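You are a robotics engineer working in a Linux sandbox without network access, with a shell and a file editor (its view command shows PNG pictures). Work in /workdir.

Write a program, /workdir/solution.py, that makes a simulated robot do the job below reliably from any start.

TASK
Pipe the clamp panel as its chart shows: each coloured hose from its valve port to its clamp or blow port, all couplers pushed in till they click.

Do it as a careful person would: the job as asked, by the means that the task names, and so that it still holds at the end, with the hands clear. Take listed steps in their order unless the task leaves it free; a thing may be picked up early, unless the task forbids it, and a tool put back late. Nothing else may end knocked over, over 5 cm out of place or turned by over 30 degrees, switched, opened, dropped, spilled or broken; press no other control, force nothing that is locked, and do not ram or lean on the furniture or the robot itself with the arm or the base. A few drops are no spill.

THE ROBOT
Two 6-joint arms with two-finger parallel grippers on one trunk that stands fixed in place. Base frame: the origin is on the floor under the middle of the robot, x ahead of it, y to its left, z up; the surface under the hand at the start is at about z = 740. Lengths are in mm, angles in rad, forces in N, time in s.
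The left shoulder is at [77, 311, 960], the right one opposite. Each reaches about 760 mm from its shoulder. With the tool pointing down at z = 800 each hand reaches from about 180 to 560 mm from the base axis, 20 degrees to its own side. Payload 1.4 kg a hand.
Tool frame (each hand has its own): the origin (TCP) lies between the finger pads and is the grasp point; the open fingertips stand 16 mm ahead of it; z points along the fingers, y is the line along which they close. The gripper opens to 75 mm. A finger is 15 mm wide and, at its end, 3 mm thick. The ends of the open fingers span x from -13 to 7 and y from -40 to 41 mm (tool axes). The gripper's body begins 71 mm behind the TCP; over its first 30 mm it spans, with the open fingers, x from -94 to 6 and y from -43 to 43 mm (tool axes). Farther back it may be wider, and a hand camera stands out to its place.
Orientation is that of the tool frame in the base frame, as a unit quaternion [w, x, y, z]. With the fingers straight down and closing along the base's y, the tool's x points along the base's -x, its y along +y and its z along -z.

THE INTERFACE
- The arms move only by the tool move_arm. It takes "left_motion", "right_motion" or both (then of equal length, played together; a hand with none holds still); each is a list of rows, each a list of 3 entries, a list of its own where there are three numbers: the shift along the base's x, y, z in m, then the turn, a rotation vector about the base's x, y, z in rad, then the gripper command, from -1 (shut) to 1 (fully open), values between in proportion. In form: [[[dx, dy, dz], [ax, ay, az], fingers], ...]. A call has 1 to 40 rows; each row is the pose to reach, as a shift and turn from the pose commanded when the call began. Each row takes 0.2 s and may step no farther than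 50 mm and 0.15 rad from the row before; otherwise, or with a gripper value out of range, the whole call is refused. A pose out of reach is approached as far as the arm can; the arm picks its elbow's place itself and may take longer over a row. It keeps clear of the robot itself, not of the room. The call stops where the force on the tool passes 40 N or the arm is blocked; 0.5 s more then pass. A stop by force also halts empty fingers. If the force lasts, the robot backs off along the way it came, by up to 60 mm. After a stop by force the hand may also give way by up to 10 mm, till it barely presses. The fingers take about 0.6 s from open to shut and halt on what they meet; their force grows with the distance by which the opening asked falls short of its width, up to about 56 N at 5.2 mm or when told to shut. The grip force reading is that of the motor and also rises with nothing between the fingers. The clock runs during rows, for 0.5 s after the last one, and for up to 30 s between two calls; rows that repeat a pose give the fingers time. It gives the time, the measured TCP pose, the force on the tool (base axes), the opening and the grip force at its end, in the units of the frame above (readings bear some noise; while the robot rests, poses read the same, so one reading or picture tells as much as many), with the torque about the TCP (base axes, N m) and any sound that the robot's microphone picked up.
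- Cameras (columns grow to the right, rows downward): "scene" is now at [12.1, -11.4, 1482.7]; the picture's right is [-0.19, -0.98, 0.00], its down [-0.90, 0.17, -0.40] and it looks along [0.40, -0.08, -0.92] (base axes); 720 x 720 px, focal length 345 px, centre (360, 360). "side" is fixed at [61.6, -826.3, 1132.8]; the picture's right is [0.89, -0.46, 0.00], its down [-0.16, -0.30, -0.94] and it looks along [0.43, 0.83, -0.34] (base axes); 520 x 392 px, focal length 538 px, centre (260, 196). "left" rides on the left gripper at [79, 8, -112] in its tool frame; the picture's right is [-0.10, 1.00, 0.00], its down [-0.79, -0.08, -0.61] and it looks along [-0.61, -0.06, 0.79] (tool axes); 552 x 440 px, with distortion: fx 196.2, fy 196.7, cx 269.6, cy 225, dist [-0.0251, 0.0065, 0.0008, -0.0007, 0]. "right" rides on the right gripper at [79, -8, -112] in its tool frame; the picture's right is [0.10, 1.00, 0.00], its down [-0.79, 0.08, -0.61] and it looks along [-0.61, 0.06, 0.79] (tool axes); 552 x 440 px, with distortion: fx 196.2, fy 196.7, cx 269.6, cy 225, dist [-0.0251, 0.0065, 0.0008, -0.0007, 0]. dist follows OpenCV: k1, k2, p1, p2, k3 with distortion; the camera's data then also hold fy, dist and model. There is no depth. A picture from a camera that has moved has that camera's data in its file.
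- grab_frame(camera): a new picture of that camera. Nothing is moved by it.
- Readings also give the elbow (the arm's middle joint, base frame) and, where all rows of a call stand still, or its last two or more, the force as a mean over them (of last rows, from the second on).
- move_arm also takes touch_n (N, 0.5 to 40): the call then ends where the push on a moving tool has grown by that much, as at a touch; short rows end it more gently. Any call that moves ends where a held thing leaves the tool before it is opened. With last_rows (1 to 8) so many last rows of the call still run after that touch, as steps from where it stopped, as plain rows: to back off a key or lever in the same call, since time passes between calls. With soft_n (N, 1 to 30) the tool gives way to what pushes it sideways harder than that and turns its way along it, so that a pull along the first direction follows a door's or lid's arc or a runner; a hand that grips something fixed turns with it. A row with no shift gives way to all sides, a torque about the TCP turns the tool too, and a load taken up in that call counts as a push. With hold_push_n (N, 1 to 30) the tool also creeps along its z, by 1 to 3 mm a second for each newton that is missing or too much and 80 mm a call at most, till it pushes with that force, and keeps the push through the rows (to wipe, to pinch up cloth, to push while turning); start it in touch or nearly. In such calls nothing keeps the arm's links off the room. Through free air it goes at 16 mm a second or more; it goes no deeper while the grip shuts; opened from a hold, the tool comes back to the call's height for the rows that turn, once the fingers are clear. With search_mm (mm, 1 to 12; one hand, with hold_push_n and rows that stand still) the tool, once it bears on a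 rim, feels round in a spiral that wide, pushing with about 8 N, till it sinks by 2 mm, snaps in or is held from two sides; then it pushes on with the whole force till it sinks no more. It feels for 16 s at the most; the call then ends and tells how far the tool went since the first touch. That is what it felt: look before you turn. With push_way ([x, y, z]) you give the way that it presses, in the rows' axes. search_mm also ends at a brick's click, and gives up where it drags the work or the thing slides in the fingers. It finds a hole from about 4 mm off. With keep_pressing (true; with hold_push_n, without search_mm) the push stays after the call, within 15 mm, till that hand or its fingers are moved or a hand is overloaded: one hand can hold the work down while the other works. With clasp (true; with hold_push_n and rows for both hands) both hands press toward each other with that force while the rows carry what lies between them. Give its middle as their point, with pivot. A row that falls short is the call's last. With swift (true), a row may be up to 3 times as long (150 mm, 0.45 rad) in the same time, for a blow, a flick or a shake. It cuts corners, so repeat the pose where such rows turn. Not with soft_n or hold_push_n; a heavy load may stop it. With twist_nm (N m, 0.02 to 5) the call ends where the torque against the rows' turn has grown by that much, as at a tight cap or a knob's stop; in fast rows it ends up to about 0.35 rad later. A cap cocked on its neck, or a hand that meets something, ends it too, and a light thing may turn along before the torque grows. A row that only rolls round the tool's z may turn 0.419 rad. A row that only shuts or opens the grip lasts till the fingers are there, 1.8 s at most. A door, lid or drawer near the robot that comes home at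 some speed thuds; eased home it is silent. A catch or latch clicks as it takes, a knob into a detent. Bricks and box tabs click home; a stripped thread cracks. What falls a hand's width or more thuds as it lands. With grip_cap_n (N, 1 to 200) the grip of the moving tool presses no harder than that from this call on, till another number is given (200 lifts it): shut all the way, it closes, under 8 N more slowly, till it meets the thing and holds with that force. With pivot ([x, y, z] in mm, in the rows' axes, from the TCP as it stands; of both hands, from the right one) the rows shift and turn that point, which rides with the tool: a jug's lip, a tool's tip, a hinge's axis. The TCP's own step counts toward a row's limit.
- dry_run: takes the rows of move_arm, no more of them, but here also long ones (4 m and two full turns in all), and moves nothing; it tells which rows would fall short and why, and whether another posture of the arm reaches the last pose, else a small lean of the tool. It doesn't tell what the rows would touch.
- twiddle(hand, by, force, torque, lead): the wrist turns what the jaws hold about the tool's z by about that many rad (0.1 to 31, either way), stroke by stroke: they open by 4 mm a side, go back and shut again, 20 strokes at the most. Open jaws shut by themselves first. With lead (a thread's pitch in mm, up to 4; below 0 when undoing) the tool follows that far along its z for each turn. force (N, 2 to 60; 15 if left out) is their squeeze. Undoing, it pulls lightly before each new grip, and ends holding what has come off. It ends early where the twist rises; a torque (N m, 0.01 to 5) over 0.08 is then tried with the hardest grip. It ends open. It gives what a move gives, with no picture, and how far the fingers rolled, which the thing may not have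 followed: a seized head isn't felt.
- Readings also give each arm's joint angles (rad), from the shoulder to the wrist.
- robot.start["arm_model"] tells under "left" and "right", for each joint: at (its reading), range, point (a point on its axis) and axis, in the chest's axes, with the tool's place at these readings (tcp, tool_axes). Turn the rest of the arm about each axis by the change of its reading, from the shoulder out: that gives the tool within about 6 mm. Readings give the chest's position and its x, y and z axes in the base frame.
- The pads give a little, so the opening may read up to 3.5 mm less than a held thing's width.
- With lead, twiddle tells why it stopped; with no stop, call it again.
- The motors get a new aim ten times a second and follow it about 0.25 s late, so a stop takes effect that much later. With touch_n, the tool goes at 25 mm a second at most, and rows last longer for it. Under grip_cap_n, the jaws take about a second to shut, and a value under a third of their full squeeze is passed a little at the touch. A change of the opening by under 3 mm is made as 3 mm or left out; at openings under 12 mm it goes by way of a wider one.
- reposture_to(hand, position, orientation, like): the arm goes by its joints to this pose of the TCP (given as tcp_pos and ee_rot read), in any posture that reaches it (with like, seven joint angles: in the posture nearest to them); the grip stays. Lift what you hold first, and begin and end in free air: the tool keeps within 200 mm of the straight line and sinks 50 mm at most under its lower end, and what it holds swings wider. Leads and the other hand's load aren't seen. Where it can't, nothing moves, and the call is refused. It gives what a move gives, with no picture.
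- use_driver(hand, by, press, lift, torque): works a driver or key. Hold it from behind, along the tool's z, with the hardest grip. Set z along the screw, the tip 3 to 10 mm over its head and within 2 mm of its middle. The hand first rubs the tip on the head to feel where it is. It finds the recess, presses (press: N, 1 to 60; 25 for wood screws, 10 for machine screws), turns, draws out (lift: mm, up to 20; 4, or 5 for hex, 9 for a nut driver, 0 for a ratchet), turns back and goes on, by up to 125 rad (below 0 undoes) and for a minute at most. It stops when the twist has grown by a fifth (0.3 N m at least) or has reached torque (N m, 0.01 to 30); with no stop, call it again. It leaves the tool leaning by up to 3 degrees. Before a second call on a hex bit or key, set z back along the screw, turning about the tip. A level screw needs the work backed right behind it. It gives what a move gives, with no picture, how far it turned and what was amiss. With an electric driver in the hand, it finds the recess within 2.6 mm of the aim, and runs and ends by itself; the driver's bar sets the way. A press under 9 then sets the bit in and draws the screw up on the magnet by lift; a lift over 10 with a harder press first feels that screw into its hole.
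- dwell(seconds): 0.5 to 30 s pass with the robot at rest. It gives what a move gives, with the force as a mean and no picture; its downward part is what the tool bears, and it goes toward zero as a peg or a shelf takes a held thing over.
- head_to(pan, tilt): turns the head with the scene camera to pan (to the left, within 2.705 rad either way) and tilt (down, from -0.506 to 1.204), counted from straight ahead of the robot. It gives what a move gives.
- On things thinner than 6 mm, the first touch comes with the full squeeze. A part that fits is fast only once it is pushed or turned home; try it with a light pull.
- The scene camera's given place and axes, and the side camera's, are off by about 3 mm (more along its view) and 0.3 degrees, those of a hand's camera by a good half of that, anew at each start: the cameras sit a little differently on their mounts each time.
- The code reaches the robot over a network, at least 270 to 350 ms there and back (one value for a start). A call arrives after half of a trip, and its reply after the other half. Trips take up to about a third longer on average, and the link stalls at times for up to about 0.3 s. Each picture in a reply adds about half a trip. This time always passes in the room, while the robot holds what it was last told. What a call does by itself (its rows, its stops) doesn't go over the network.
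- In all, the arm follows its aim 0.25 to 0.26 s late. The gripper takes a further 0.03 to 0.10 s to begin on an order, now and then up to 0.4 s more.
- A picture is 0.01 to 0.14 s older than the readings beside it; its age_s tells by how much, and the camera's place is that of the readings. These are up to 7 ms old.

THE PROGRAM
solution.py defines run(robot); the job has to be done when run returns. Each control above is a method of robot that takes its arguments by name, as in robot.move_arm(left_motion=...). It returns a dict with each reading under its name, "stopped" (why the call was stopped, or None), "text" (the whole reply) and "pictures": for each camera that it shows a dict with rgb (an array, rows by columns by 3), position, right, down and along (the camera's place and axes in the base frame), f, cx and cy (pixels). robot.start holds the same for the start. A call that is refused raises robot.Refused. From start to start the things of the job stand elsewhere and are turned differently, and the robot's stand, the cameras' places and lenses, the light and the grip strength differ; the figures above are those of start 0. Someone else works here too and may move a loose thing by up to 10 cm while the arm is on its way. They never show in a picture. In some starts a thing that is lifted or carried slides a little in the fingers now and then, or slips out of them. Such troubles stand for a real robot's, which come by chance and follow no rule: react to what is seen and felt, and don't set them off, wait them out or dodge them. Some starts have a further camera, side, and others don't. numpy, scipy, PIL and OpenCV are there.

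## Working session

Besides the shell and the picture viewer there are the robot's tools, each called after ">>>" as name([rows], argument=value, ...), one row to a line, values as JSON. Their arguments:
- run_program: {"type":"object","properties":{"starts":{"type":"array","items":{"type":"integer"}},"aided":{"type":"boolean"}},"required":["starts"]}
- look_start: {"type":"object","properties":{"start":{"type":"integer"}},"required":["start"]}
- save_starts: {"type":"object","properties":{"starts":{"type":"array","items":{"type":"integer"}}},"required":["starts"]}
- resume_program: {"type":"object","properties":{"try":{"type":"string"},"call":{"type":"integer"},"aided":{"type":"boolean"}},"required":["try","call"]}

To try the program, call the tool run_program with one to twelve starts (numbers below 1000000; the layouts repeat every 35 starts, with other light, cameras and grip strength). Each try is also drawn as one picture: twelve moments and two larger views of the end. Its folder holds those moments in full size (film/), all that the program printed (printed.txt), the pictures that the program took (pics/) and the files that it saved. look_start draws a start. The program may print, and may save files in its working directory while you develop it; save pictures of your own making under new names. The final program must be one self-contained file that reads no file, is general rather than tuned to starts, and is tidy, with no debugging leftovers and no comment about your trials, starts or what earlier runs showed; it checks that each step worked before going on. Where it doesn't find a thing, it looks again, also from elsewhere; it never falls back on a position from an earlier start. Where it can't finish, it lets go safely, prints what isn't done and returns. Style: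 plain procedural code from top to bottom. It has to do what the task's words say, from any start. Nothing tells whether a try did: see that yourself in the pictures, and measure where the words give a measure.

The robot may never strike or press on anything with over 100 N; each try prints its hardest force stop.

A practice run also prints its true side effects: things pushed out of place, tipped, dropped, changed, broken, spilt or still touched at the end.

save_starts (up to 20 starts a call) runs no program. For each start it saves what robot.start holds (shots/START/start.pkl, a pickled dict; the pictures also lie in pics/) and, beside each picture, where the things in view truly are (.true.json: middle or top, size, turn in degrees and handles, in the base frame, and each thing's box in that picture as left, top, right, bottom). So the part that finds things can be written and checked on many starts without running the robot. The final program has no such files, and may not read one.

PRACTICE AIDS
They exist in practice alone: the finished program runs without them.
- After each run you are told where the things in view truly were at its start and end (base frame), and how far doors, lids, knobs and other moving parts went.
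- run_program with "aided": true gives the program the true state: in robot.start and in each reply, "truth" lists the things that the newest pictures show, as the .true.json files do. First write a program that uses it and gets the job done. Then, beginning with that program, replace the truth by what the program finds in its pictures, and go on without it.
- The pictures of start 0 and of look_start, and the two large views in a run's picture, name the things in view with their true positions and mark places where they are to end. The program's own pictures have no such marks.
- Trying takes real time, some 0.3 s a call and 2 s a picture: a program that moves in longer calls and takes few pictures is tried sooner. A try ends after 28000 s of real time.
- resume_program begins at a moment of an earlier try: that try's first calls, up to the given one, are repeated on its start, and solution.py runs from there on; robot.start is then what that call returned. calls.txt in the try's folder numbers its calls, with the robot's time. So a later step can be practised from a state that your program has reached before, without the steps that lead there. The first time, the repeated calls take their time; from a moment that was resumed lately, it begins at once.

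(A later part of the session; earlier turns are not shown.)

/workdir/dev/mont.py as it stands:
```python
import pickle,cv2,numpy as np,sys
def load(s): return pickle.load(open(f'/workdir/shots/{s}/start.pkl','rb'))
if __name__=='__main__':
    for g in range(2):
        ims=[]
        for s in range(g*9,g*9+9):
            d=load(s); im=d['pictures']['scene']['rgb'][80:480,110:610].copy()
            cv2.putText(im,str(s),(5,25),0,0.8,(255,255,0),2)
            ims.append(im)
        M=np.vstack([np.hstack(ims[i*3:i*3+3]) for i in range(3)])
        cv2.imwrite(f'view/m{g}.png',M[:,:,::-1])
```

View /workdir/view/m2.png

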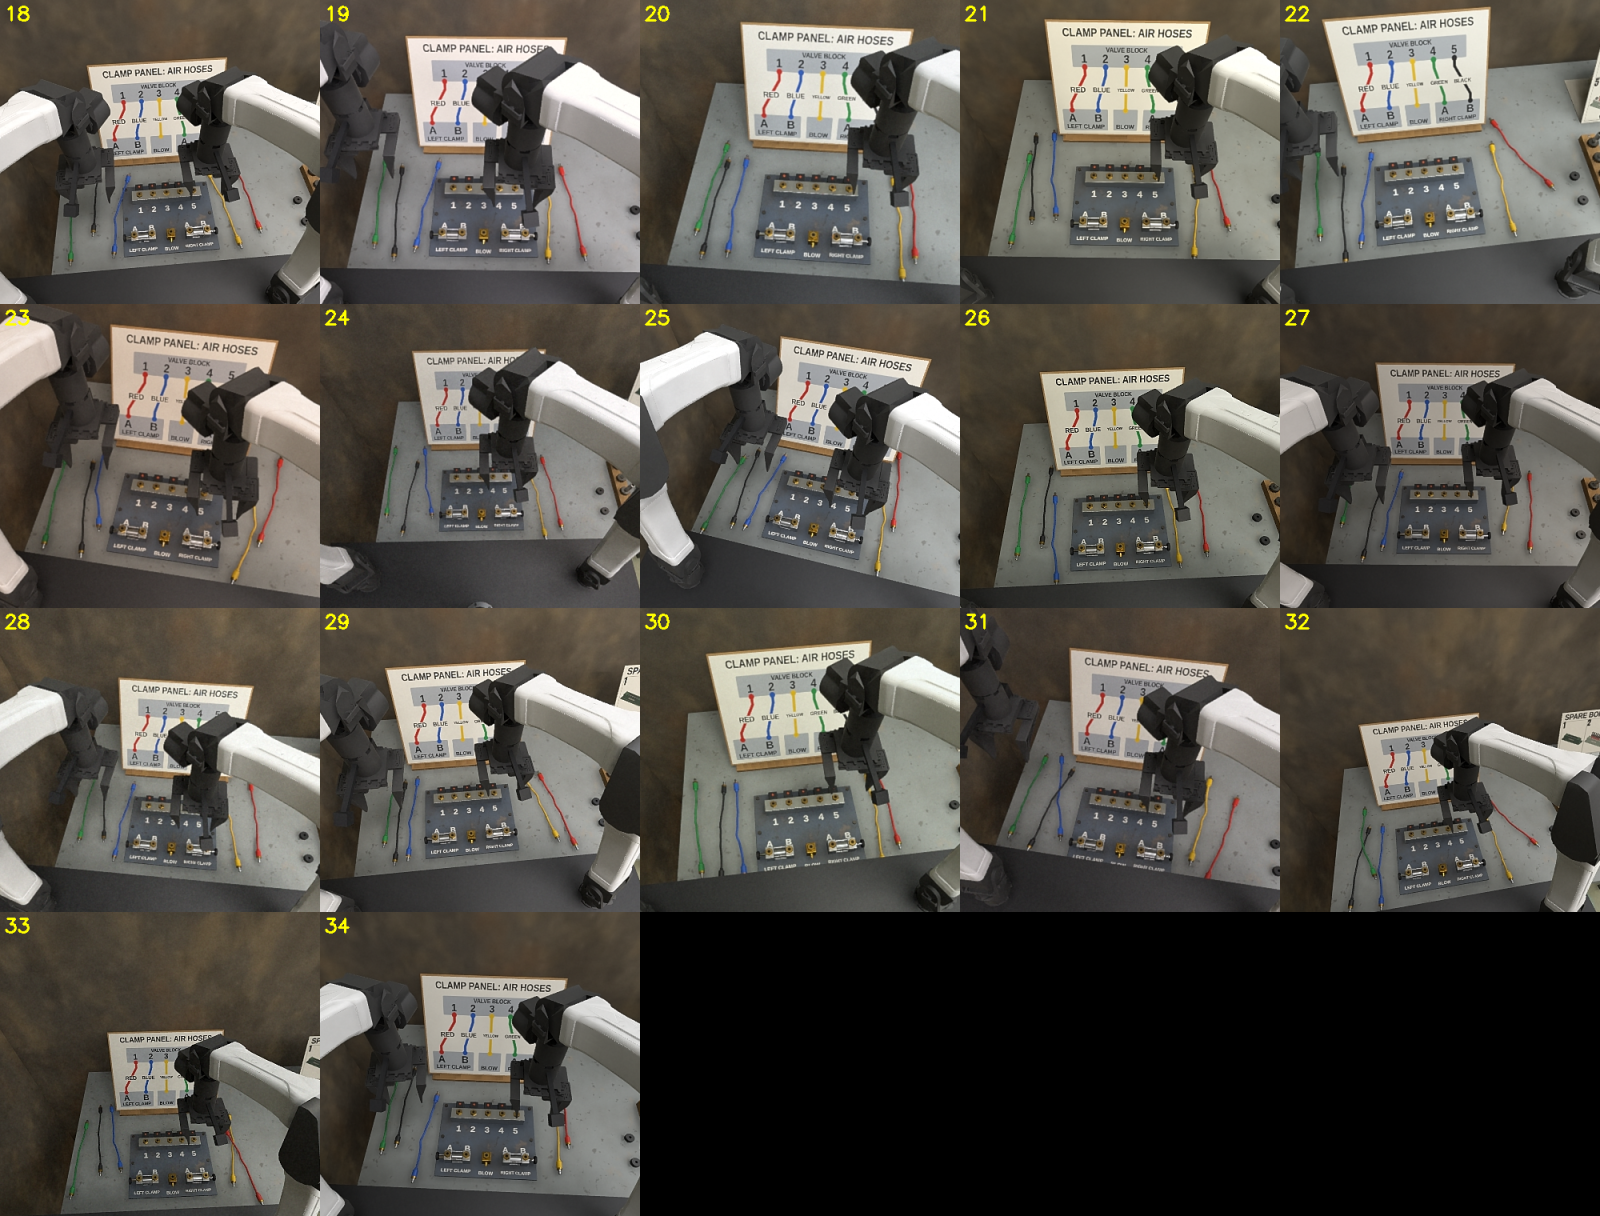

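```bash
cd /workdir/dev && python3 -c "
from mont import *
a=load(22)['pictures']; b=load(0)['pictures']
im=np.vstack([cv2.resize(a['side']['rgb'][130:392],None,fx=2.5,fy=2.5,interpolation=cv2.INTER_CUBIC),cv2.resize(b['right']['rgb'][30:330,32:552],None,fx=2.5,fy=2.5,interpolation=cv2.INTER_CUBIC)])
cv2.imwrite('../view/a.png',im[:,:,::-1])
for s in range(0,35,3): print(s,load(s)['pictures']['side']['position'],load(s)['pictures']['scene']['position'],load(s)['head pan, tilt'],load(s)['left_tcp_pos'],load(s)['right_tcp_pos'])
"
```

```text
0 [  61.6 -826.3 1132.8] [  12.1  -11.4 1482.7] [-0.192, 1.157] [265.2, 459.4, 1013.1] [293.7, -158.6, 974.3]
3 [ 106.8 -823.9 1147.6] [  21.5    2.7 1490.6] [0.04, 1.031] [241.5, 483.8, 1005.9] [266.9, -60.5, 1014.0]
6 [ 271.3 -815.3 1272.3] [  19.3   -6.1 1488.5] [-0.094, 1.063] [263.3, 455.8, 1002.9] [301.2, -144.0, 1012.0]
9 [ 108.4 -745.6 1259.9] [  16.3   -2.4 1485.5] [-0.038, 1.11] [331.5, 213.7, 974.3] [266.8, -62.1, 974.2]
12 [ 207.2 -851.  1205.5] [ 1.7500e+01 -8.0000e-01  1.4865e+03] [-0.012, 1.094] [343.1, 194.5, 974.4] [312.6, -116.3, 995.4]
15 [  29.3 -790.3 1064.9] [  17.1    1.9 1486.2] [0.03, 1.098] [337.0, 205.2, 974.3] [317.9, -102.9, 974.0]
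18 [ 216.  -855.9 1147.6] [  16.5   -5.5 1485.8] [-0.089, 1.107] [306.4, 133.0, 974.4] [303.5, -139.8, 974.1]
21 [  39.  -743.2 1099.9] [1.2700e+01 7.0000e-01 1.4823e+03] [0.012, 1.162] [241.7, 484.8, 1008.9] [311.3, -121.6, 974.2]
24 [ 263.4 -779.5 1111.1] [ 1.0000e+01 -8.0000e-01  1.4802e+03] [-0.012, 1.201] [241.3, 483.4, 1008.5] [264.3, -68.6, 1014.2]
27 [  72.7 -808.1 1158.7] [1.5900e+01 6.0000e-01 1.4851e+03] [0.01, 1.117] [284.1, 176.1, 996.0] [315.8, -111.4, 974.2]
30 [ 296.1 -849.  1080.3] [  13.1   -6.9 1483. ] [-0.117, 1.15] [265.4, 458.3, 972.9] [296.8, -151.9, 974.2]
33 [ 121.2 -824.4 1120.7] [  25.2   -3.  1494.6] [-0.042, 0.974] [263.5, 456.4, 1026.0] [311.3, -120.5, 973.9]
```

View /workdir/view/a.png

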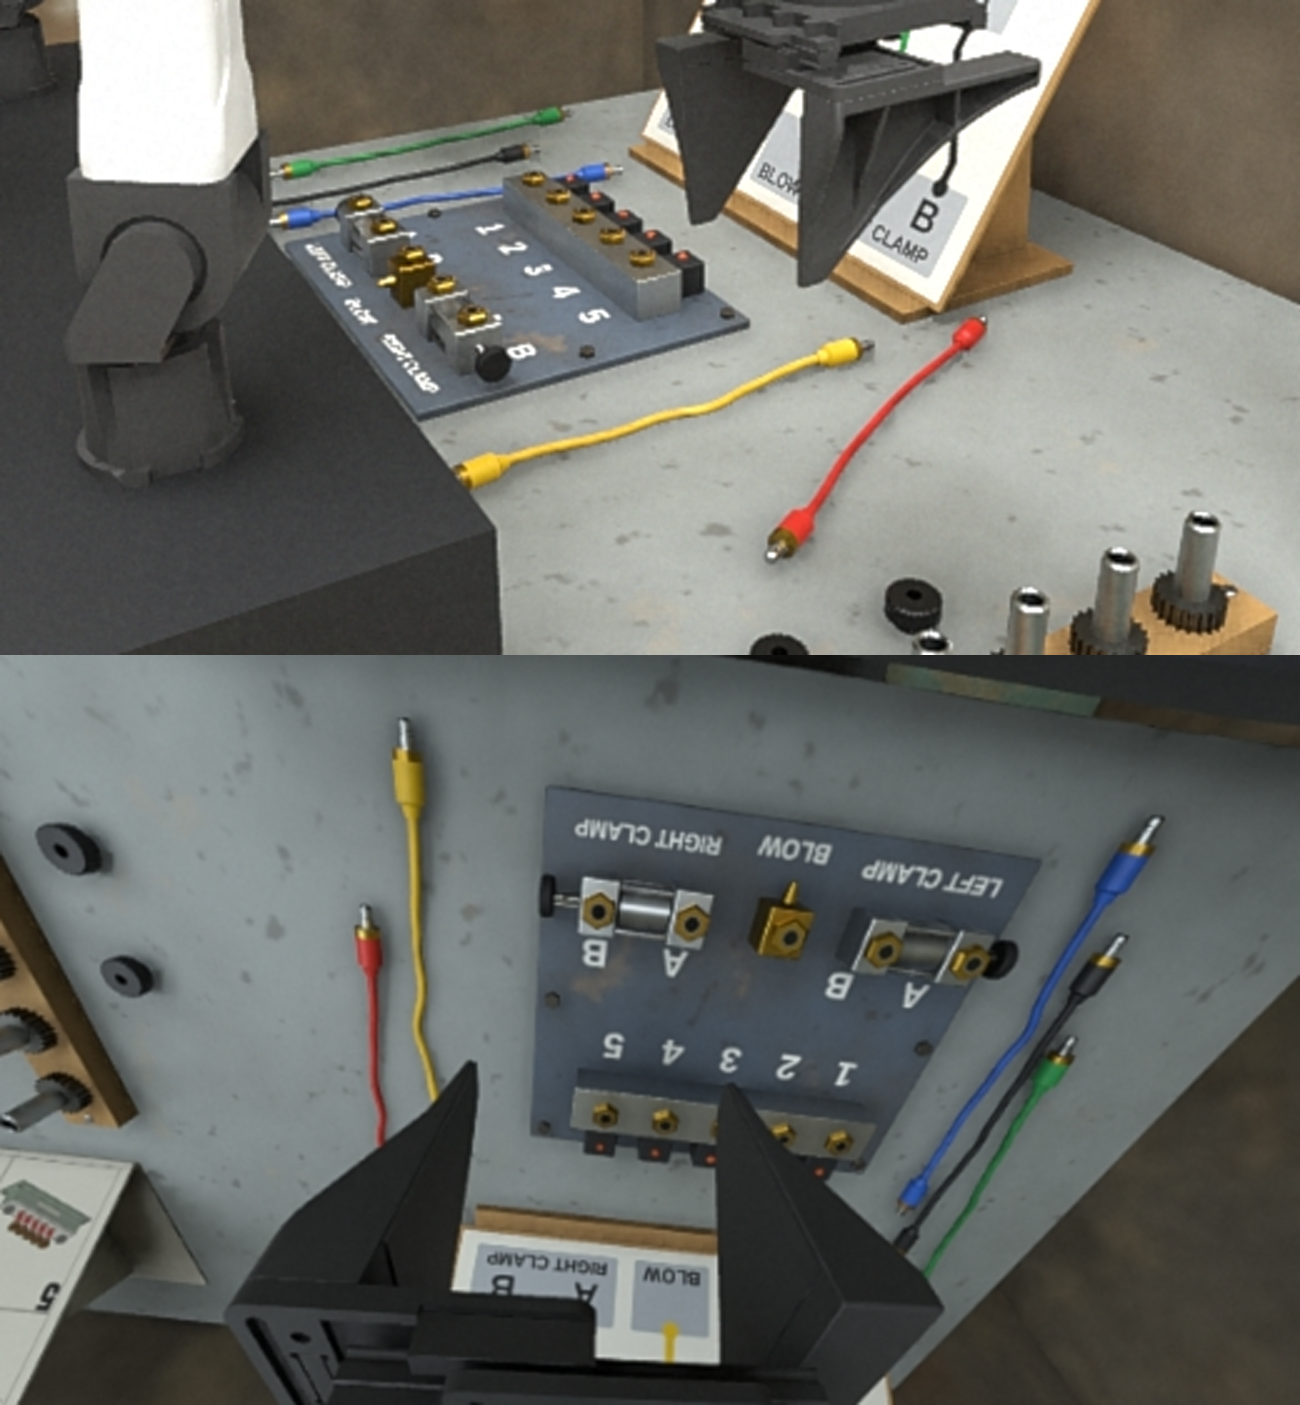

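```bash
cd /workdir/dev && cat > lib0.py <<'E'
import numpy as np, cv2, pickle, os, sys, time
from scipy.spatial.transform import Rotation as Rot

SIDE = {'left': 1.0, 'right': -1.0}
def unit(v):
    v = np.asarray(v, float); return v / np.linalg.norm(v)
def qmat(q): return Rot.from_quat([q[1], q[2], q[3], q[0]]).as_matrix()
def tool(heading, lean):
    """heading (deg) of tool -x when upright; lean (deg) >0: fingers point outward along heading"""
    return Rot.from_euler('z', heading, degrees=True).as_matrix() @ Rot.from_euler('y', -lean, degrees=True).as_matrix() @ np.diag([-1., 1, -1])
def ik(hand, p, R):
    w = np.asarray(p, float) - 44 * R[:, 0] - 166.5 * R[:, 2] - np.array([60, 300 * SIDE[hand], 960])
    q1 = np.arctan2(w[1], w[0]); r = np.array([np.cos(q1), np.sin(q1), 0]); n = np.array([-r[1], r[0], 0])
    z = R[:, 2]; q5 = np.arcsin(np.clip(z @ n, -1, 1)); ph = np.arctan2(z @ r, z[2]) % (2 * np.pi)
    a = w @ r - 20 - 73.9 * np.sin(ph); b = w[2] - 73.9 * np.cos(ph); D = np.hypot(a, b)
    c = (D * D - 264 ** 2 - 252.3 ** 2) / (2 * 264 * 252.3)
    e = np.arccos(np.clip(c, -1, 1)); q2 = np.arctan2(a, b) - np.arctan2(252.3 * np.sin(e), 264 + 252.3 * np.cos(e))
    q3 = e + 0.240; q4 = ph - q2 - q3
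    x0 = r * np.cos(ph) - np.array([0, 0, 1]) * np.sin(ph)
    q6 = np.arctan2(np.cross(x0, R[:, 0]) @ z, x0 @ R[:, 0])
    m = min((516.3 - D) / 100, 2.059 - q2, q2 + 1.536, 3.054 - q3, 1.536 - abs(q4), 1.536 - abs(q5), 2.059 - abs(q6))
    return np.array([q1, q2, q3, q4, q5, q6]), m
S = {}
LOG = []
def note(r, tag=''):
    S['r'] = r
    LOG.append((tag, {k: v for k, v in r.items() if k != 'pictures'}))
    return r
def begin(robot):
    S['robot'] = robot; S['grip'] = {h: (1.0 if robot.start[h + '_finger_gap'] > 70 else -1.0 if robot.start[h + '_finger_gap'] < 17 else robot.start[h + '_finger_gap'] / 37.5 - 1) for h in SIDE}; S['n'] = 0
    note(robot.start, 'start')
def end():
    pickle.dump(LOG, open('log.pkl', 'wb'))
def pose(h):
    return np.array(S['r'][h + '_tcp_pos'], float), qmat(S['r'][h + '_ee_rot'])
def show(h, tag=''):
    r = S['r']; print(tag, 't', r['clock'], h, r[h + '_tcp_pos'], 'F', r[h + '_force'], 'gap', r[h + '_finger_gap'], r[h + '_gripper_force'], 'stop', r['stopped'])
def rel(h, d, w=(0, 0, 0), grip=None, step=30, astep=0.12, hold=0, **kw):
    d = np.asarray(d, float); w = np.asarray(w, float)
    if grip is not None: S['grip'][h] = grip
    n = int(max(1, np.ceil(np.linalg.norm(d) / step), np.ceil(np.linalg.norm(w) / astep)))
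    rows = [[(d * min(i, n) / n / 1000).tolist(), (w * min(i, n) / n).tolist(), S['grip'][h]] for i in range(1, n + 1 + hold)]
    return note(S['robot'].move_arm(**{h + '_motion': rows}, **kw), 'move')
def goto(h, p, R=None, **kw):
    p0, R0 = pose(h)
    w = np.zeros(3) if R is None else Rot.from_matrix(R @ R0.T).as_rotvec()
    r = rel(h, np.asarray(p, float) - p0, w, **kw)
    p1, R1 = pose(h)
    print('goto', h, np.round(p, 1), 'err', np.round(p1 - p, 1), '' if R is None else np.round(np.degrees(Rot.from_matrix(R1 @ R.T).as_rotvec()), 1), 'F', r[h + '_force'], r['stopped'], 't', r['clock'])
    return r
def snap(cam, tag=''):
    r = S['robot'].grab_frame(camera=cam)
    pic = r['pictures'][cam]
    pickle.dump({'pic': pic, 'r': {k: v for k, v in S['r'].items() if k != 'pictures'}, 'truth': r.get('truth'), 'cam': cam}, open('s%03d_%s_%s.pkl' % (S['n'], cam, tag), 'wb'))
    S['n'] += 1; S['truth'] = r.get('truth'); S['g'] = r
    return pic
def couplers(col):
    return sorted([t for t in S['truth'] if t['name'] == col + ' coupler'], key=lambda t: t['centre'][0])
E
cat > e1.py <<'E'
def run(robot):
    begin(robot)
    print(os.getcwd(), sys.version)
    t=time.time()
    r=goto('left',[250,430,1000],tool(0,0)); print(r['text'], list(r['pictures']), list(r), time.time()-t)
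    goto('right',[250,-430,1000],tool(0,0))
    t=time.time()
    snap('scene'); print(S['g']['text'], list(S['g']), time.time()-t)
    for p,R in [([330,-60,900],tool(20,0)),([400,-60,900],tool(20,0)),([350,-40,880],tool(80,0)),([350,30,880],tool(80,10)),([420,-20,860],tool(60,30)),([420,-20,860],tool(80,45))]:
        goto('right',p,R); snap('right')
    goto('right',[300,-300,950],tool(0,0))
    for p,R in [([330,60,900],tool(-20,0)),([420,60,880],tool(-20,0)),([350,40,880],tool(-80,0)),([350,-30,880],tool(-80,10)),([300,20,860],tool(-60,40))]:
        goto('left',p,R); snap('left')
    snap('side')
    goto('left',[300,300,950],tool(0,0))
    end()
E
cat lib0.py e1.py > ../solution.py
python3 -c "
from lib0 import *
from mont import load
d=load(0)
for h in SIDE: print(ik(h,d[h+'_tcp_pos'],qmat(d[h+'_ee_rot'])),d[h+'_joint angles'])
for p,R in [([330,-60,900],tool(20,0)),([400,-60,900],tool(20,0)),([350,-40,880],tool(80,0)),([350,30,880],tool(80,10)),([420,-20,860],tool(60,30)),([420,-20,860],tool(80,45))]: print(ik('right',p,R))
"
```

```text
(array([0.56530527, 0.0921336 , 1.59703093, 1.44710517, 0.00846543,
       0.55732784]), np.float64(0.0888948330468422)) [-0.564, 0.093, 0.0, 1.597, 1.447, 1.58, -0.559]
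(array([0.46908913, 0.14600246, 1.69018992, 1.30091277, 0.00445668,
       0.46509914]), np.float64(0.23508723186263514)) [0.469, 0.147, 0.0, 1.689, 1.302, 1.567, 0.466]
(array([0.68632729, 0.53475939, 1.46238224, 1.14445102, 0.        ,
       0.33726144]), np.float64(0.3915489779832062))
(array([0.58948598, 0.78475824, 1.05139003, 1.30544438, 0.        ,
       0.24042013]), np.float64(0.2305556161427884))
(array([ 0.79486757,  0.64119638,  1.37380862,  1.12658765,  0.        ,
       -0.60139583]), np.float64(0.4094123477791767))
(array([ 0.86641393,  0.70429783,  1.25173836,  1.0345649 ,  0.08787544,
       -0.52319836]), np.float64(0.5014350977665041))
(array([ 0.62002122,  0.50716492,  1.70753878,  0.44307426,  0.20866216,
       -0.37551506]), np.float64(1.0929257425418357))
(array([ 0.51383339,  0.461032  ,  1.86908239,  0.24552331,  0.57768718,
       -0.71004494]), np.float64(0.958312823387097))
```

>>> run_program(starts=[12], aided=true)

```text
start 12: the program ran to its end; ended at 45 s after 28 calls; force stops 0; side effects: none; picture: runs/003_start12/film.png
truly, at the start (base frame, mm): red air hose middle [371.0, -314.0, 745.0]; red coupler middle [505.0, -354.0, 748.0], turned -108.0 degrees; red coupler middle [239.0, -267.0, 748.0], turned -108.0 degrees; blue air hose middle [387.0, 180.0, 745.0]; blue coupler middle [527.0, 166.0, 748.0], turned -94.0 degrees; blue coupler middle [247.0, 186.0, 748.0], turned -94.0 degrees; yellow air hose middle [378.0, -236.0, 745.0]; yellow coupler middle [515.0, -267.0, 748.0], turned -104.0 degrees; yellow coupler middle [244.0, -197.0, 748.0], turned -104.0 degrees; green air hose middle [459.0, 300.0, 745.0]; green coupler middle [598.0, 285.0, 748.0], turned -95.0 degrees; green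 coupler middle [319.0, 307.0, 748.0], turned -95.0 degrees; black air hose middle [453.0, 245.0, 745.0]; black coupler middle [593.0, 228.0, 748.0], turned -95.0 degrees; black coupler middle [314.0, 252.0, 748.0], turned -95.0 degrees; black knurled nut middle [290.0, -455.0, 748.0], turned -90.0 degrees
truly, at the end (base frame, mm): red air hose middle [371.0, -314.0, 745.0]; red coupler middle [505.0, -354.0, 748.0], turned -108.0 degrees; red coupler middle [239.0, -267.0, 748.0], turned -108.0 degrees; blue air hose middle [387.0, 180.0, 745.0]; blue coupler middle [527.0, 166.0, 748.0], turned -94.0 degrees; blue coupler middle [247.0, 186.0, 748.0], turned -94.0 degrees; yellow air hose middle [378.0, -236.0, 745.0]; yellow coupler middle [515.0, -267.0, 748.0], turned -104.0 degrees; yellow coupler middle [244.0, -197.0, 748.0], turned -104.0 degrees; green air hose middle [459.0, 300.0, 745.0]; green coupler middle [598.0, 285.0, 748.0], turned -95.0 degrees; green coupler middle [319.0, 307.0, 748.0], turned -95.0 degrees; black air hose middle [453.0, 245.0, 745.0]; black coupler middle [593.0, 228.0, 748.0], turned -95.0 degrees; black coupler middle [314.0, 252.0, 748.0], turned -95.0 degrees; black knurled nut middle [290.0, -455.0, 748.0], turned -90.0 degrees
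nger_gap: 75.0
left_gripper_force: 0.0
left_joint angles: [-0.504, -0.016, 0.0, 1.761, 1.396, 1.58, -0.503]
left_elbow: [74.1, 307.9, 1224.0]
right_tcp_pos: [312.6, -116.2, 995.4]
right_ee_rot: [0.0, -0.001, 1.0, 0.002]
right_force: [0.1, -1.0, -0.2]
right_wrist_torque: [-0.01, -0.02, -0.01]
right_finger_gap: 75.0
right_gripper_force: 0.0
right_joint angles: [0.553, 0.297, 0.0, 1.421, 1.422, 1.567, 0.552]
right_elbow: [142.9, -248.9, 1212.1]
left joints allow a turn about the tool's z of: [1.571, -2.793]
chest position: [-0.1, 0.2, 959.9]
chest axes: [[1.0, 0.0, 0.0], [0.0, 1.0, 0.0], [0.0, 0.0, 1.0]]
head pan, tilt: [-0.012, 1.094] [] ['stopped', 'text', 'clock', 'left_tcp_pos', 'left_ee_rot', 'left_force', 'left_wrist_torque', 'left_finger_gap', 'left_gripper_force', 'left_joint angles', 'left_elbow', 'right_tcp_pos', 'right_ee_rot', 'right_force', 'right_wrist_torque', 'right_finger_gap', 'right_gripper_force', 'right_joint angles', 'right_elbow', "left joints allow a turn about the tool's z of", 'chest position', 'chest axes', 'head pan, tilt', 'truth', 'pictures'] 1.4622371196746826
goto right [ 250 -430 1000] err [-0.2 -1.8 -0.1] [-0.2  0.2  0. ] F [-3.0, 1.6, -3.4] None t 5.7
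taken ['stopped', 'text', 'taken', 'truth', 'pictures'] 1.0211946964263916
goto right [330 -60 900] err [-0.4  1.6  0.8] [ 0.5 -0.1  0.2] F [-4.8, -3.0, -1.0] None t 10.0
goto right [400 -60 900] err [ 0.2  0.5 -0.9] [-0.1 -0.1  0. ] F [-7.0, -6.5, -1.3] None t 12.2
goto right [350 -40 880] err [ 0.  -0.6 -0.6] [-0.4 -0.  -0.3] F [5.5, 4.7, -1.0] None t 15.4
goto right [350  30 880] err [ 0.3 -0.8  2.1] [ 0.  -0.   0.1] F [-4.0, -3.4, -0.3] None t 17.4
goto right [420 -20 860] err [ 0.4 -0.7 -2.2] [0.1 0.  0. ] F [4.2, 2.3, 0.4] None t 20.0
goto right [420 -20 860] err [-0.9  0.9 -0.3] [ 0.   0.1 -0.2] F [-1.4, 0.3, 0.3] None t 22.2
goto right [ 300 -300  950] err [1.  0.8 1.6] [ 0.3 -0.1  0.3] F [-5.6, -1.1, -1.2] None t 26.7
goto left [330  60 900] err [-0.4 -1.1 -0.7] [-0.6 -0.1 -0. ] F [-4.4, 4.0, -0.9] None t 30.4
goto left [420  60 880] err [ 0.   0.3 -0.4] [ 0.1 -0.   0.2] F [-6.4, 4.4, -1.3] None t 32.6
goto left [350  40 880] err [ 1.8 -0.1 -0.5] [ 0.2  0.  -0. ] F [-3.9, 4.9, -1.2] None t 35.9
goto left [350 -30 880] err [-0.9  1.6  0.9] [ 0.2 -0.2 -0.4] F [-5.3, 5.8, -0.8] None t 38.0
goto left [300  20 860] err [ 0.  -1.6  0.5] [-0.3  0.1 -0.1] F [1.4, -1.5, 0.3] None t 40.6
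goto left [300 300 950] err [-0.5 -1.  -1. ] [0.  0.2 0.1] F [-4.5, -0.1, -2.5] None t 44.9
```

```bash
cd /workdir; ls runs/003_start12 runs/003_start12/* | head -80; head -20 runs/003_start12/printed.txt; head runs/003_start12/calls.txt | cut -c1-200
```

```text
runs/003_start12/calls.txt
runs/003_start12/film.png
runs/003_start12/log.pkl
runs/003_start12/printed.txt
runs/003_start12/s000_scene_.pkl
runs/003_start12/s001_right_.pkl
runs/003_start12/s002_right_.pkl
runs/003_start12/s003_right_.pkl
runs/003_start12/s004_right_.pkl
runs/003_start12/s005_right_.pkl
runs/003_start12/s006_right_.pkl
runs/003_start12/s007_left_.pkl
runs/003_start12/s008_left_.pkl
runs/003_start12/s009_left_.pkl
runs/003_start12/s010_left_.pkl
runs/003_start12/s011_left_.pkl
runs/003_start12/s012_side_.pkl
runs/003_start12/solution.py

runs/003_start12:
calls.txt
film
film.png
log.pkl
pics
printed.txt
s000_scene_.pkl
s001_right_.pkl
s002_right_.pkl
s003_right_.pkl
s004_right_.pkl
s005_right_.pkl
s006_right_.pkl
s007_left_.pkl
s008_left_.pkl
s009_left_.pkl
s010_left_.pkl
s011_left_.pkl
s012_side_.pkl
solution.py

runs/003_start12/film:
00_0s.png
01_6s.png
02_6s.png
03_6s.png
04_12s.png
05_17s.png
06_23s.png
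07_30s.png
08_36s.png
09_36s.png
10_41s.png
11_45s.png

runs/003_start12/pics:
000_left.json
000_left.png
000_right.json
000_right.png
000_scene.json
000_scene.png
000_side.json
000_side.png
004_scene.json
004_scene.png
006_right.json
006_right.png
009_right.json
009_right.png
011_right.json
011_right.png
014_right.json
014_right.png
016_right.json
016_right.png
018_right.json
018_right.png
023_left.json
023_left.png
/workdir/runs/003_start12 3.13.15 (main, Aug  5 2026, 12:25:43) [GCC 15.3.0]
goto left [ 250  430 1000] err [-0.6  0.6  0.4] [0.5 0.3 0. ] F [-1.4, -2.3, -1.9] None t 2.5
clock: 2.5
left_tcp_pos: [249.4, 430.6, 1000.4]
left_ee_rot: [-0.003, 0.0, 1.0, 0.004]
left_force: [-1.4, -2.3, -1.9]
left_wrist_torque: [0.06, -0.05, 0.04]
left_finger_gap: 75.0
left_gripper_force: 0.0
left_joint angles: [-0.504, -0.016, 0.0, 1.761, 1.396, 1.58, -0.503]
left_elbow: [74.1, 307.9, 1224.0]
right_tcp_pos: [312.6, -116.2, 995.4]
right_ee_rot: [0.0, -0.001, 1.0, 0.002]
right_force: [0.1, -1.0, -0.2]
right_wrist_torque: [-0.01, -0.02, -0.01]
right_finger_gap: 75.0
right_gripper_force: 0.0
right_joint angles: [0.553, 0.297, 0.0, 1.421, 1.422, 1.567, 0.552]
right_elbow: [142.9, -248.9, 1212.1]
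left joints allow a turn about the tool's z of: [1.571, -2.793]
1 2.5 s move_arm
2 5.7 s move_arm
3 6.2 s grab_frame
4 10.0 s move_arm
5 10.4 s grab_frame
6 12.2 s move_arm
7 12.6 s grab_frame
8 15.4 s move_arm
9 15.8 s grab_frame
10 17.4 s move_arm
```

```bash
cd /workdir/dev && cat > mv.py <<'E'
#!/usr/bin/env python3
"""mv.py run ids cols scale [x0 y0 x1 y1]"""
import sys,glob,pickle,cv2,numpy as np
def rundir(n): return sorted(glob.glob('/workdir/runs/%03d_*'%int(n)))[0]
def shot(run,i): return pickle.load(open(glob.glob(rundir(run)+'/s%03d_*.pkl'%i)[0],'rb'))
def tile(ims,cols):
    h=max(i.shape[0] for i in ims); w=max(i.shape[1] for i in ims)
    ims=[np.pad(i,((0,h-i.shape[0]),(0,w-i.shape[1]),(0,0))) for i in ims]
    while len(ims)%cols: ims.append(ims[0]*0)
    return np.vstack([np.hstack(ims[i:i+cols]) for i in range(0,len(ims),cols)])
def ids(s):
    o=[]
    for p in s.split(','):
        if '-' in p: a,b=p.split('-'); o+=list(range(int(a),int(b)+1))
        else: o.append(int(p))
    return o
if __name__=='__main__':
    a=sys.argv; ims=[]
    for i in ids(a[2]):
        d=shot(a[1],i); im=d['pic']['rgb']
        if len(a)>5: x0,y0,x1,y1=map(int,a[5:9]); im=im[y0:y1,x0:x1]
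        elif im.shape[0]==720: im=im[140:580,84:636]
        im=cv2.resize(im,None,fx=float(a[4]),fy=float(a[4]),interpolation=cv2.INTER_CUBIC if float(a[4])>=1 else cv2.INTER_AREA)
        cv2.putText(im,'%d %s'%(i,d['cam']),(4,16),0,0.55,(255,255,0),1,cv2.LINE_AA); ims.append(im)
    cv2.imwrite('/workdir/view/a.png',tile(ims,int(a[3]))[:,:,::-1])
E
python3 mv.py 3 0-11 3 1
```

```text
(no output)
```

View /workdir/view/a.png

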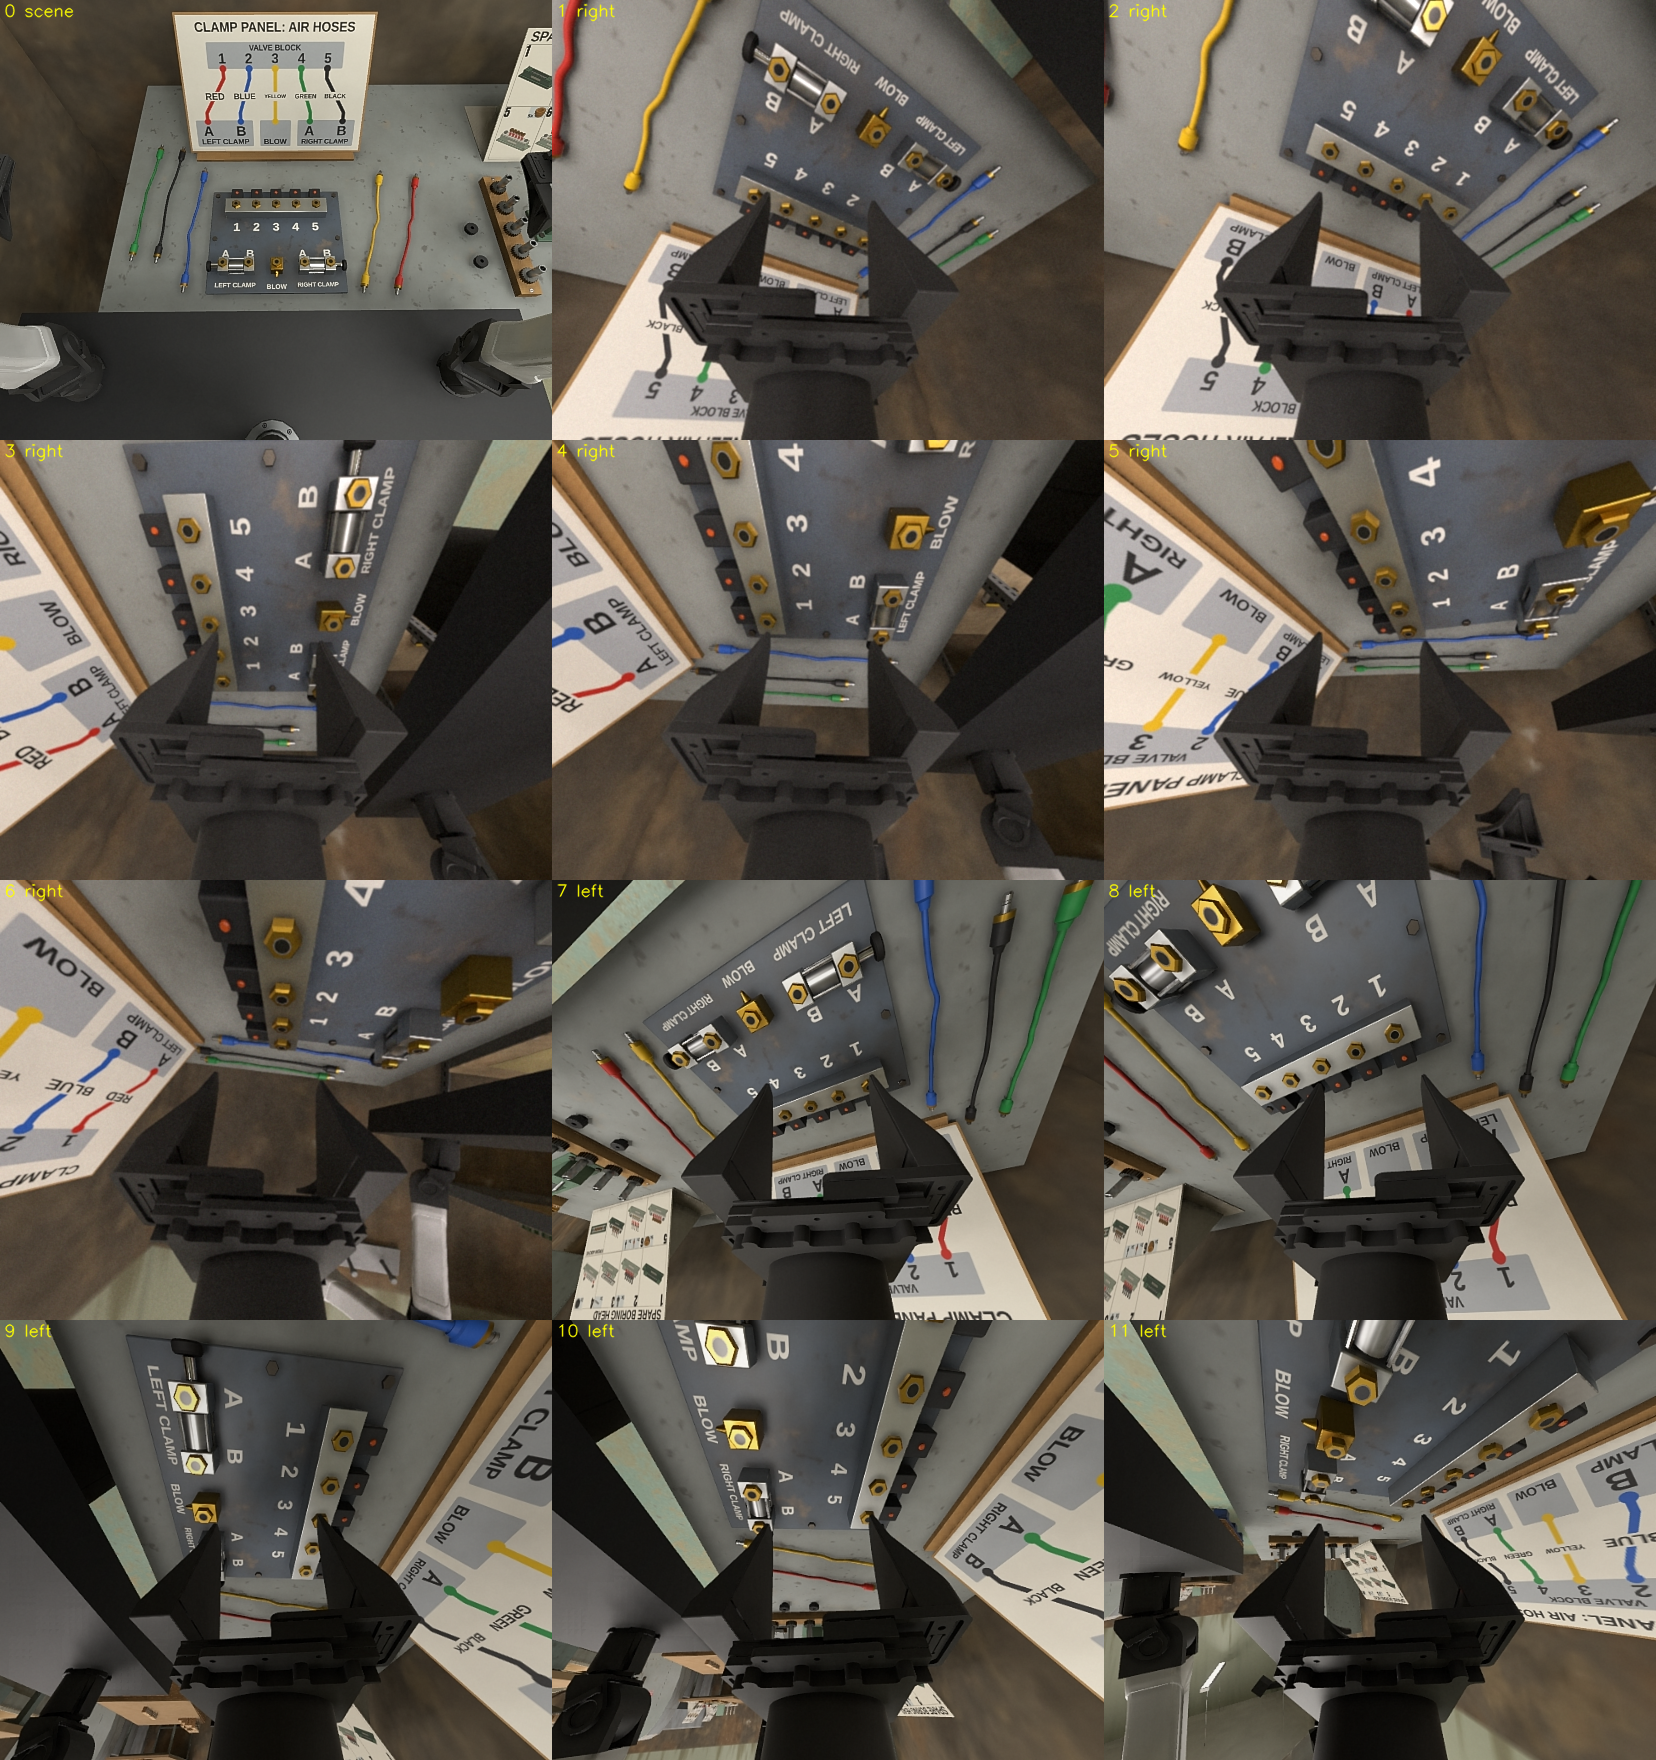

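```bash
cd /workdir/dev && cat > camlib.py <<'E'
import numpy as np, cv2
from scipy.spatial.transform import Rotation as Rot
def cam_of(p):
    R=np.array([p['right'],p['down'],p['along']],float).T
    u,_,vt=np.linalg.svd(R)
    return dict(p=np.array(p['position'],float),R=u@vt,K=np.array([[p['f'],0,p['cx']],[0,p.get('fy',p['f']),p['cy']],[0,0,1.]]),D=np.array(p.get('dist',np.zeros(5)),float))
def proj(c,X):
    X=np.asarray(X,float); sh=X.shape[:-1]
    Y=(X.reshape(-1,3)-c['p'])@c['R']
    return cv2.projectPoints(Y,np.zeros(3),np.zeros(3),c['K'],c['D'])[0].reshape(sh+(2,))
def ray(c,uv):
    uv=np.asarray(uv,float); sh=uv.shape[:-1]
    n=cv2.undistortPoints(uv.reshape(-1,1,2),c['K'],c['D']).reshape(-1,2)
    d=np.c_[n,np.ones(len(n))]@c['R'].T
    return (d/np.linalg.norm(d,axis=1)[:,None]).reshape(sh+(3,))
def onz(c,uv,z):
    d=ray(c,uv); return c['p']+d*((z-c['p'][2])/d[...,2])[...,None]
def moved(c,x):
    return dict(c,p=c['p']+x[:3],R=Rot.from_rotvec(x[3:6]).as_matrix()@c['R'])
E
cat > ba.py <<'E'
from camlib import *
from mv import *
from scipy.optimize import least_squares
obs={
0:dict(v1=(237,204),v2=(256,204),v3=(276,204),v4=(296,204),v5=(315,203),c1=(222,263),c2=(249,263),c3=(277,263),c4=(304,262),c5=(331,262)),
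1:dict(v5=(753,197),v4=(787,210),v3=(816,222),v2=(841,232),v1=(864,241),c5=(778,69),c4=(830,104),c3=(877,133),c2=(915,161),c1=(946,183)),
2:dict(v5=(1330,151),v4=(1367,169),v3=(1398,186),v2=(1427,201),v1=(1451,214),c4=(1434,15),c3=(1484,62),c2=(1526,101),c1=(1557,131)),
3:dict(v5=(188,531),v4=(201,584),v3=(211,625),v1=(223,682),c5=(358,493),c4=(343,568),c3=(333,619)),
4:dict(v4=(725,459),v3=(745,535),v2=(759,586),v1=(768,622),c3=(909,536),c2=(892,599),c1=(882,638)),
5:dict(v3=(1366,527),v2=(1386,581),v1=(1401,611),c3=(1608,536),c2=(1561,595)),
6:dict(v3=(283,946),v2=(282,999),v1=(282,1028),c3=(488,1016)),
7:dict(c1=(848,966),c2=(797,994),c3=(749,1019),c4=(710,1042),c5=(679,1059),v5=(783,1114),v4=(810,1106),v3=(837,1096),v2=(867,1085)),
8:dict(c3=(1213,915),c4=(1165,957),c5=(1129,989),v5=(1263,1093),v4=(1290,1080),v3=(1321,1066),v2=(1355,1051),v1=(1394,1033)),
9:dict(c1=(184,1397),c2=(196,1465),c3=(204,1514),v1=(343,1441),v2=(329,1485),v3=(319,1521),v4=(311,1550),v5=(305,1572)),
10:dict(c2=(720,1345),c3=(740,1435),c4=(752,1494),v2=(912,1390),v3=(892,1449),v4=(878,1488),v5=(867,1519)),
11:dict(c2=(1361,1392),c3=(1332,1453),v2=(1549,1420),v3=(1490,1456))}
sh={i:shot(3,i) for i in obs}; cams={i:cam_of(sh[i]['pic']) for i in obs}
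names=['v%d'%i for i in range(1,6)]+['c%d'%i for i in range(1,6)]
O=[]
for i in obs:
    for k,uv in obs[i].items():
        uv=np.array(uv,float)-[552*(i%3),440*(i//3)]+([84,140] if i==0 else [0,0]); O.append([i,names.index(k),uv])
X0=np.array([onz(cams[0],o[2],780) for o in O[:10]])
def solve(O):
    def f(x):
        X=x[:30].reshape(10,3); C=x[30:].reshape(-1,6); cs={i:moved(cams[i],C[i]) for i in obs}
        r=[(proj(cs[i],X[k])-uv)/0.4 for i,k,uv in O]
        pr=[C[i]/([3,3,3,.005,.005,.005] if i==0 else [6,6,6,.05,.05,.05]) for i in obs]
        return np.concatenate(r+pr)
    s=least_squares(f,np.r_[X0.ravel(),np.zeros(72)],loss='soft_l1',x_scale='jac')
    return s.x[:30].reshape(10,3),s.x[30:].reshape(-1,6),s
X,C,s=solve(O)
for it in range(2):
    tiles=[]
    for o in O:
        i,k,uv=o
        if i==0: continue
        c=moved(cams[i],C[i]); P=onz(c,uv,X[k,2]); g=np.arange(-14,14.01,.25)
        G=P+np.stack(np.meshgrid(g,g,indexing='ij')+(np.zeros((len(g),)*2),),-1)
        m=proj(c,G).astype(np.float32); t=cv2.remap(sh[i]['pic']['rgb'],m[...,0],m[...,1],cv2.INTER_CUBIC)
        y=t[...,0].astype(np.float32)-t[...,2]
        rr=np.hypot(*np.meshgrid(np.arange(-28,29)/4,np.arange(-28,29)/4)); ker=((rr>4.4)&(rr<6.5))/((rr>4.4)&(rr<6.5)).sum()-(rr<4.2)/(rr<4.2).sum()
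        sc=cv2.filter2D(y,-1,ker.astype(np.float32))[44:69,44:69]; a,b=np.unravel_index(sc.argmax(),sc.shape)
        o[2]=m[a+44,b+44].astype(float); t=t.copy(); cv2.circle(t,(int(b+44),int(a+44)),1,(255,0,0)); tiles.append(t)
    X,C,s=solve(O)
cv2.imwrite('../view/a.png',tile(tiles,13)[:,:,::-1])
np.set_printoptions(precision=2,suppress=True)
print(X); print(np.c_[C[:,:3],np.degrees(C[:,3:])]); print(np.median(np.abs(s.fun[:2*len(O)]))*.4)
print(np.linalg.norm(np.diff(X,axis=0),axis=1), np.linalg.norm(X[2]-X[7]))
for i in obs: print(i,'in cam frame',np.degrees(cams[i]['R'].T@C[i,3:]))
pickle.dump((X,{i:moved(cams[i],C[i]) for i in obs},O),open('ba.pkl','wb'))
E
python3 ba.py
```

```text
[[ 419.7    81.57  790.84]
 [ 420.38   37.34  787.27]
 [ 420.86   -8.73  786.49]
 [ 419.8   -54.53  787.98]
 [ 419.4  -100.13  788.14]
 [ 280.     96.75  804.7 ]
 [ 278.35   49.58  795.82]
 [ 277.7    -7.83  792.81]
 [ 277.33  -66.55  792.69]
 [ 276.9  -121.11  793.33]]
[[  1.13  -1.42   1.02  -0.02   0.02  -0.27]
 [  3.31  -0.77   3.69   1.92  -0.17   3.35]
 [  6.71  -5.05   1.19   2.35   0.18   3.41]
 [  6.73   4.7    1.19   2.08   0.58   3.09]
 [ 10.71   3.44   1.66   2.5    0.76   3.67]
 [-41.9    6.03 -18.83   9.05 -18.05   1.77]
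 [-37.74  32.7   51.51  -8.77 -19.9    2.88]
 [-25.48  33.04 -75.41 -17.43 -14.4   -6.58]
 [  0.47  -0.09  -0.88  -0.94  -0.77  -0.05]
 [ -7.87  -7.62   1.63  -0.39  -2.04   0.66]
 [ -5.2   -2.75   0.04  -1.41  -1.43   0.82]
 [  7.24 -17.15 -41.18 -10.72  -9.03  -7.03]]
0.2314379904932693
[ 44.38  46.07  45.84  45.6  241.8   48.03  57.5   58.72  54.56] 143.29777706300433
0 in cam frame [-0.02  0.14  0.23]
1 in cam frame [-0.97  3.37 -1.61]
2 in cam frame [-0.87  3.83 -1.34]
3 in cam frame [-2.02  2.46 -2.01]
4 in cam frame [-2.51  3.31 -1.75]
5 in cam frame [-15.92  -3.85 -11.93]
6 in cam frame [  6.3    0.59 -21.  ]
7 in cam frame [-20.46 -11.66  -0.5 ]
8 in cam frame [-1.1  -0.44 -0.28]
9 in cam frame [-0.54  1.99  0.7 ]
10 in cam frame [-1.49  1.53  0.41]
11 in cam frame [-13.96  -5.35   4.73]
```

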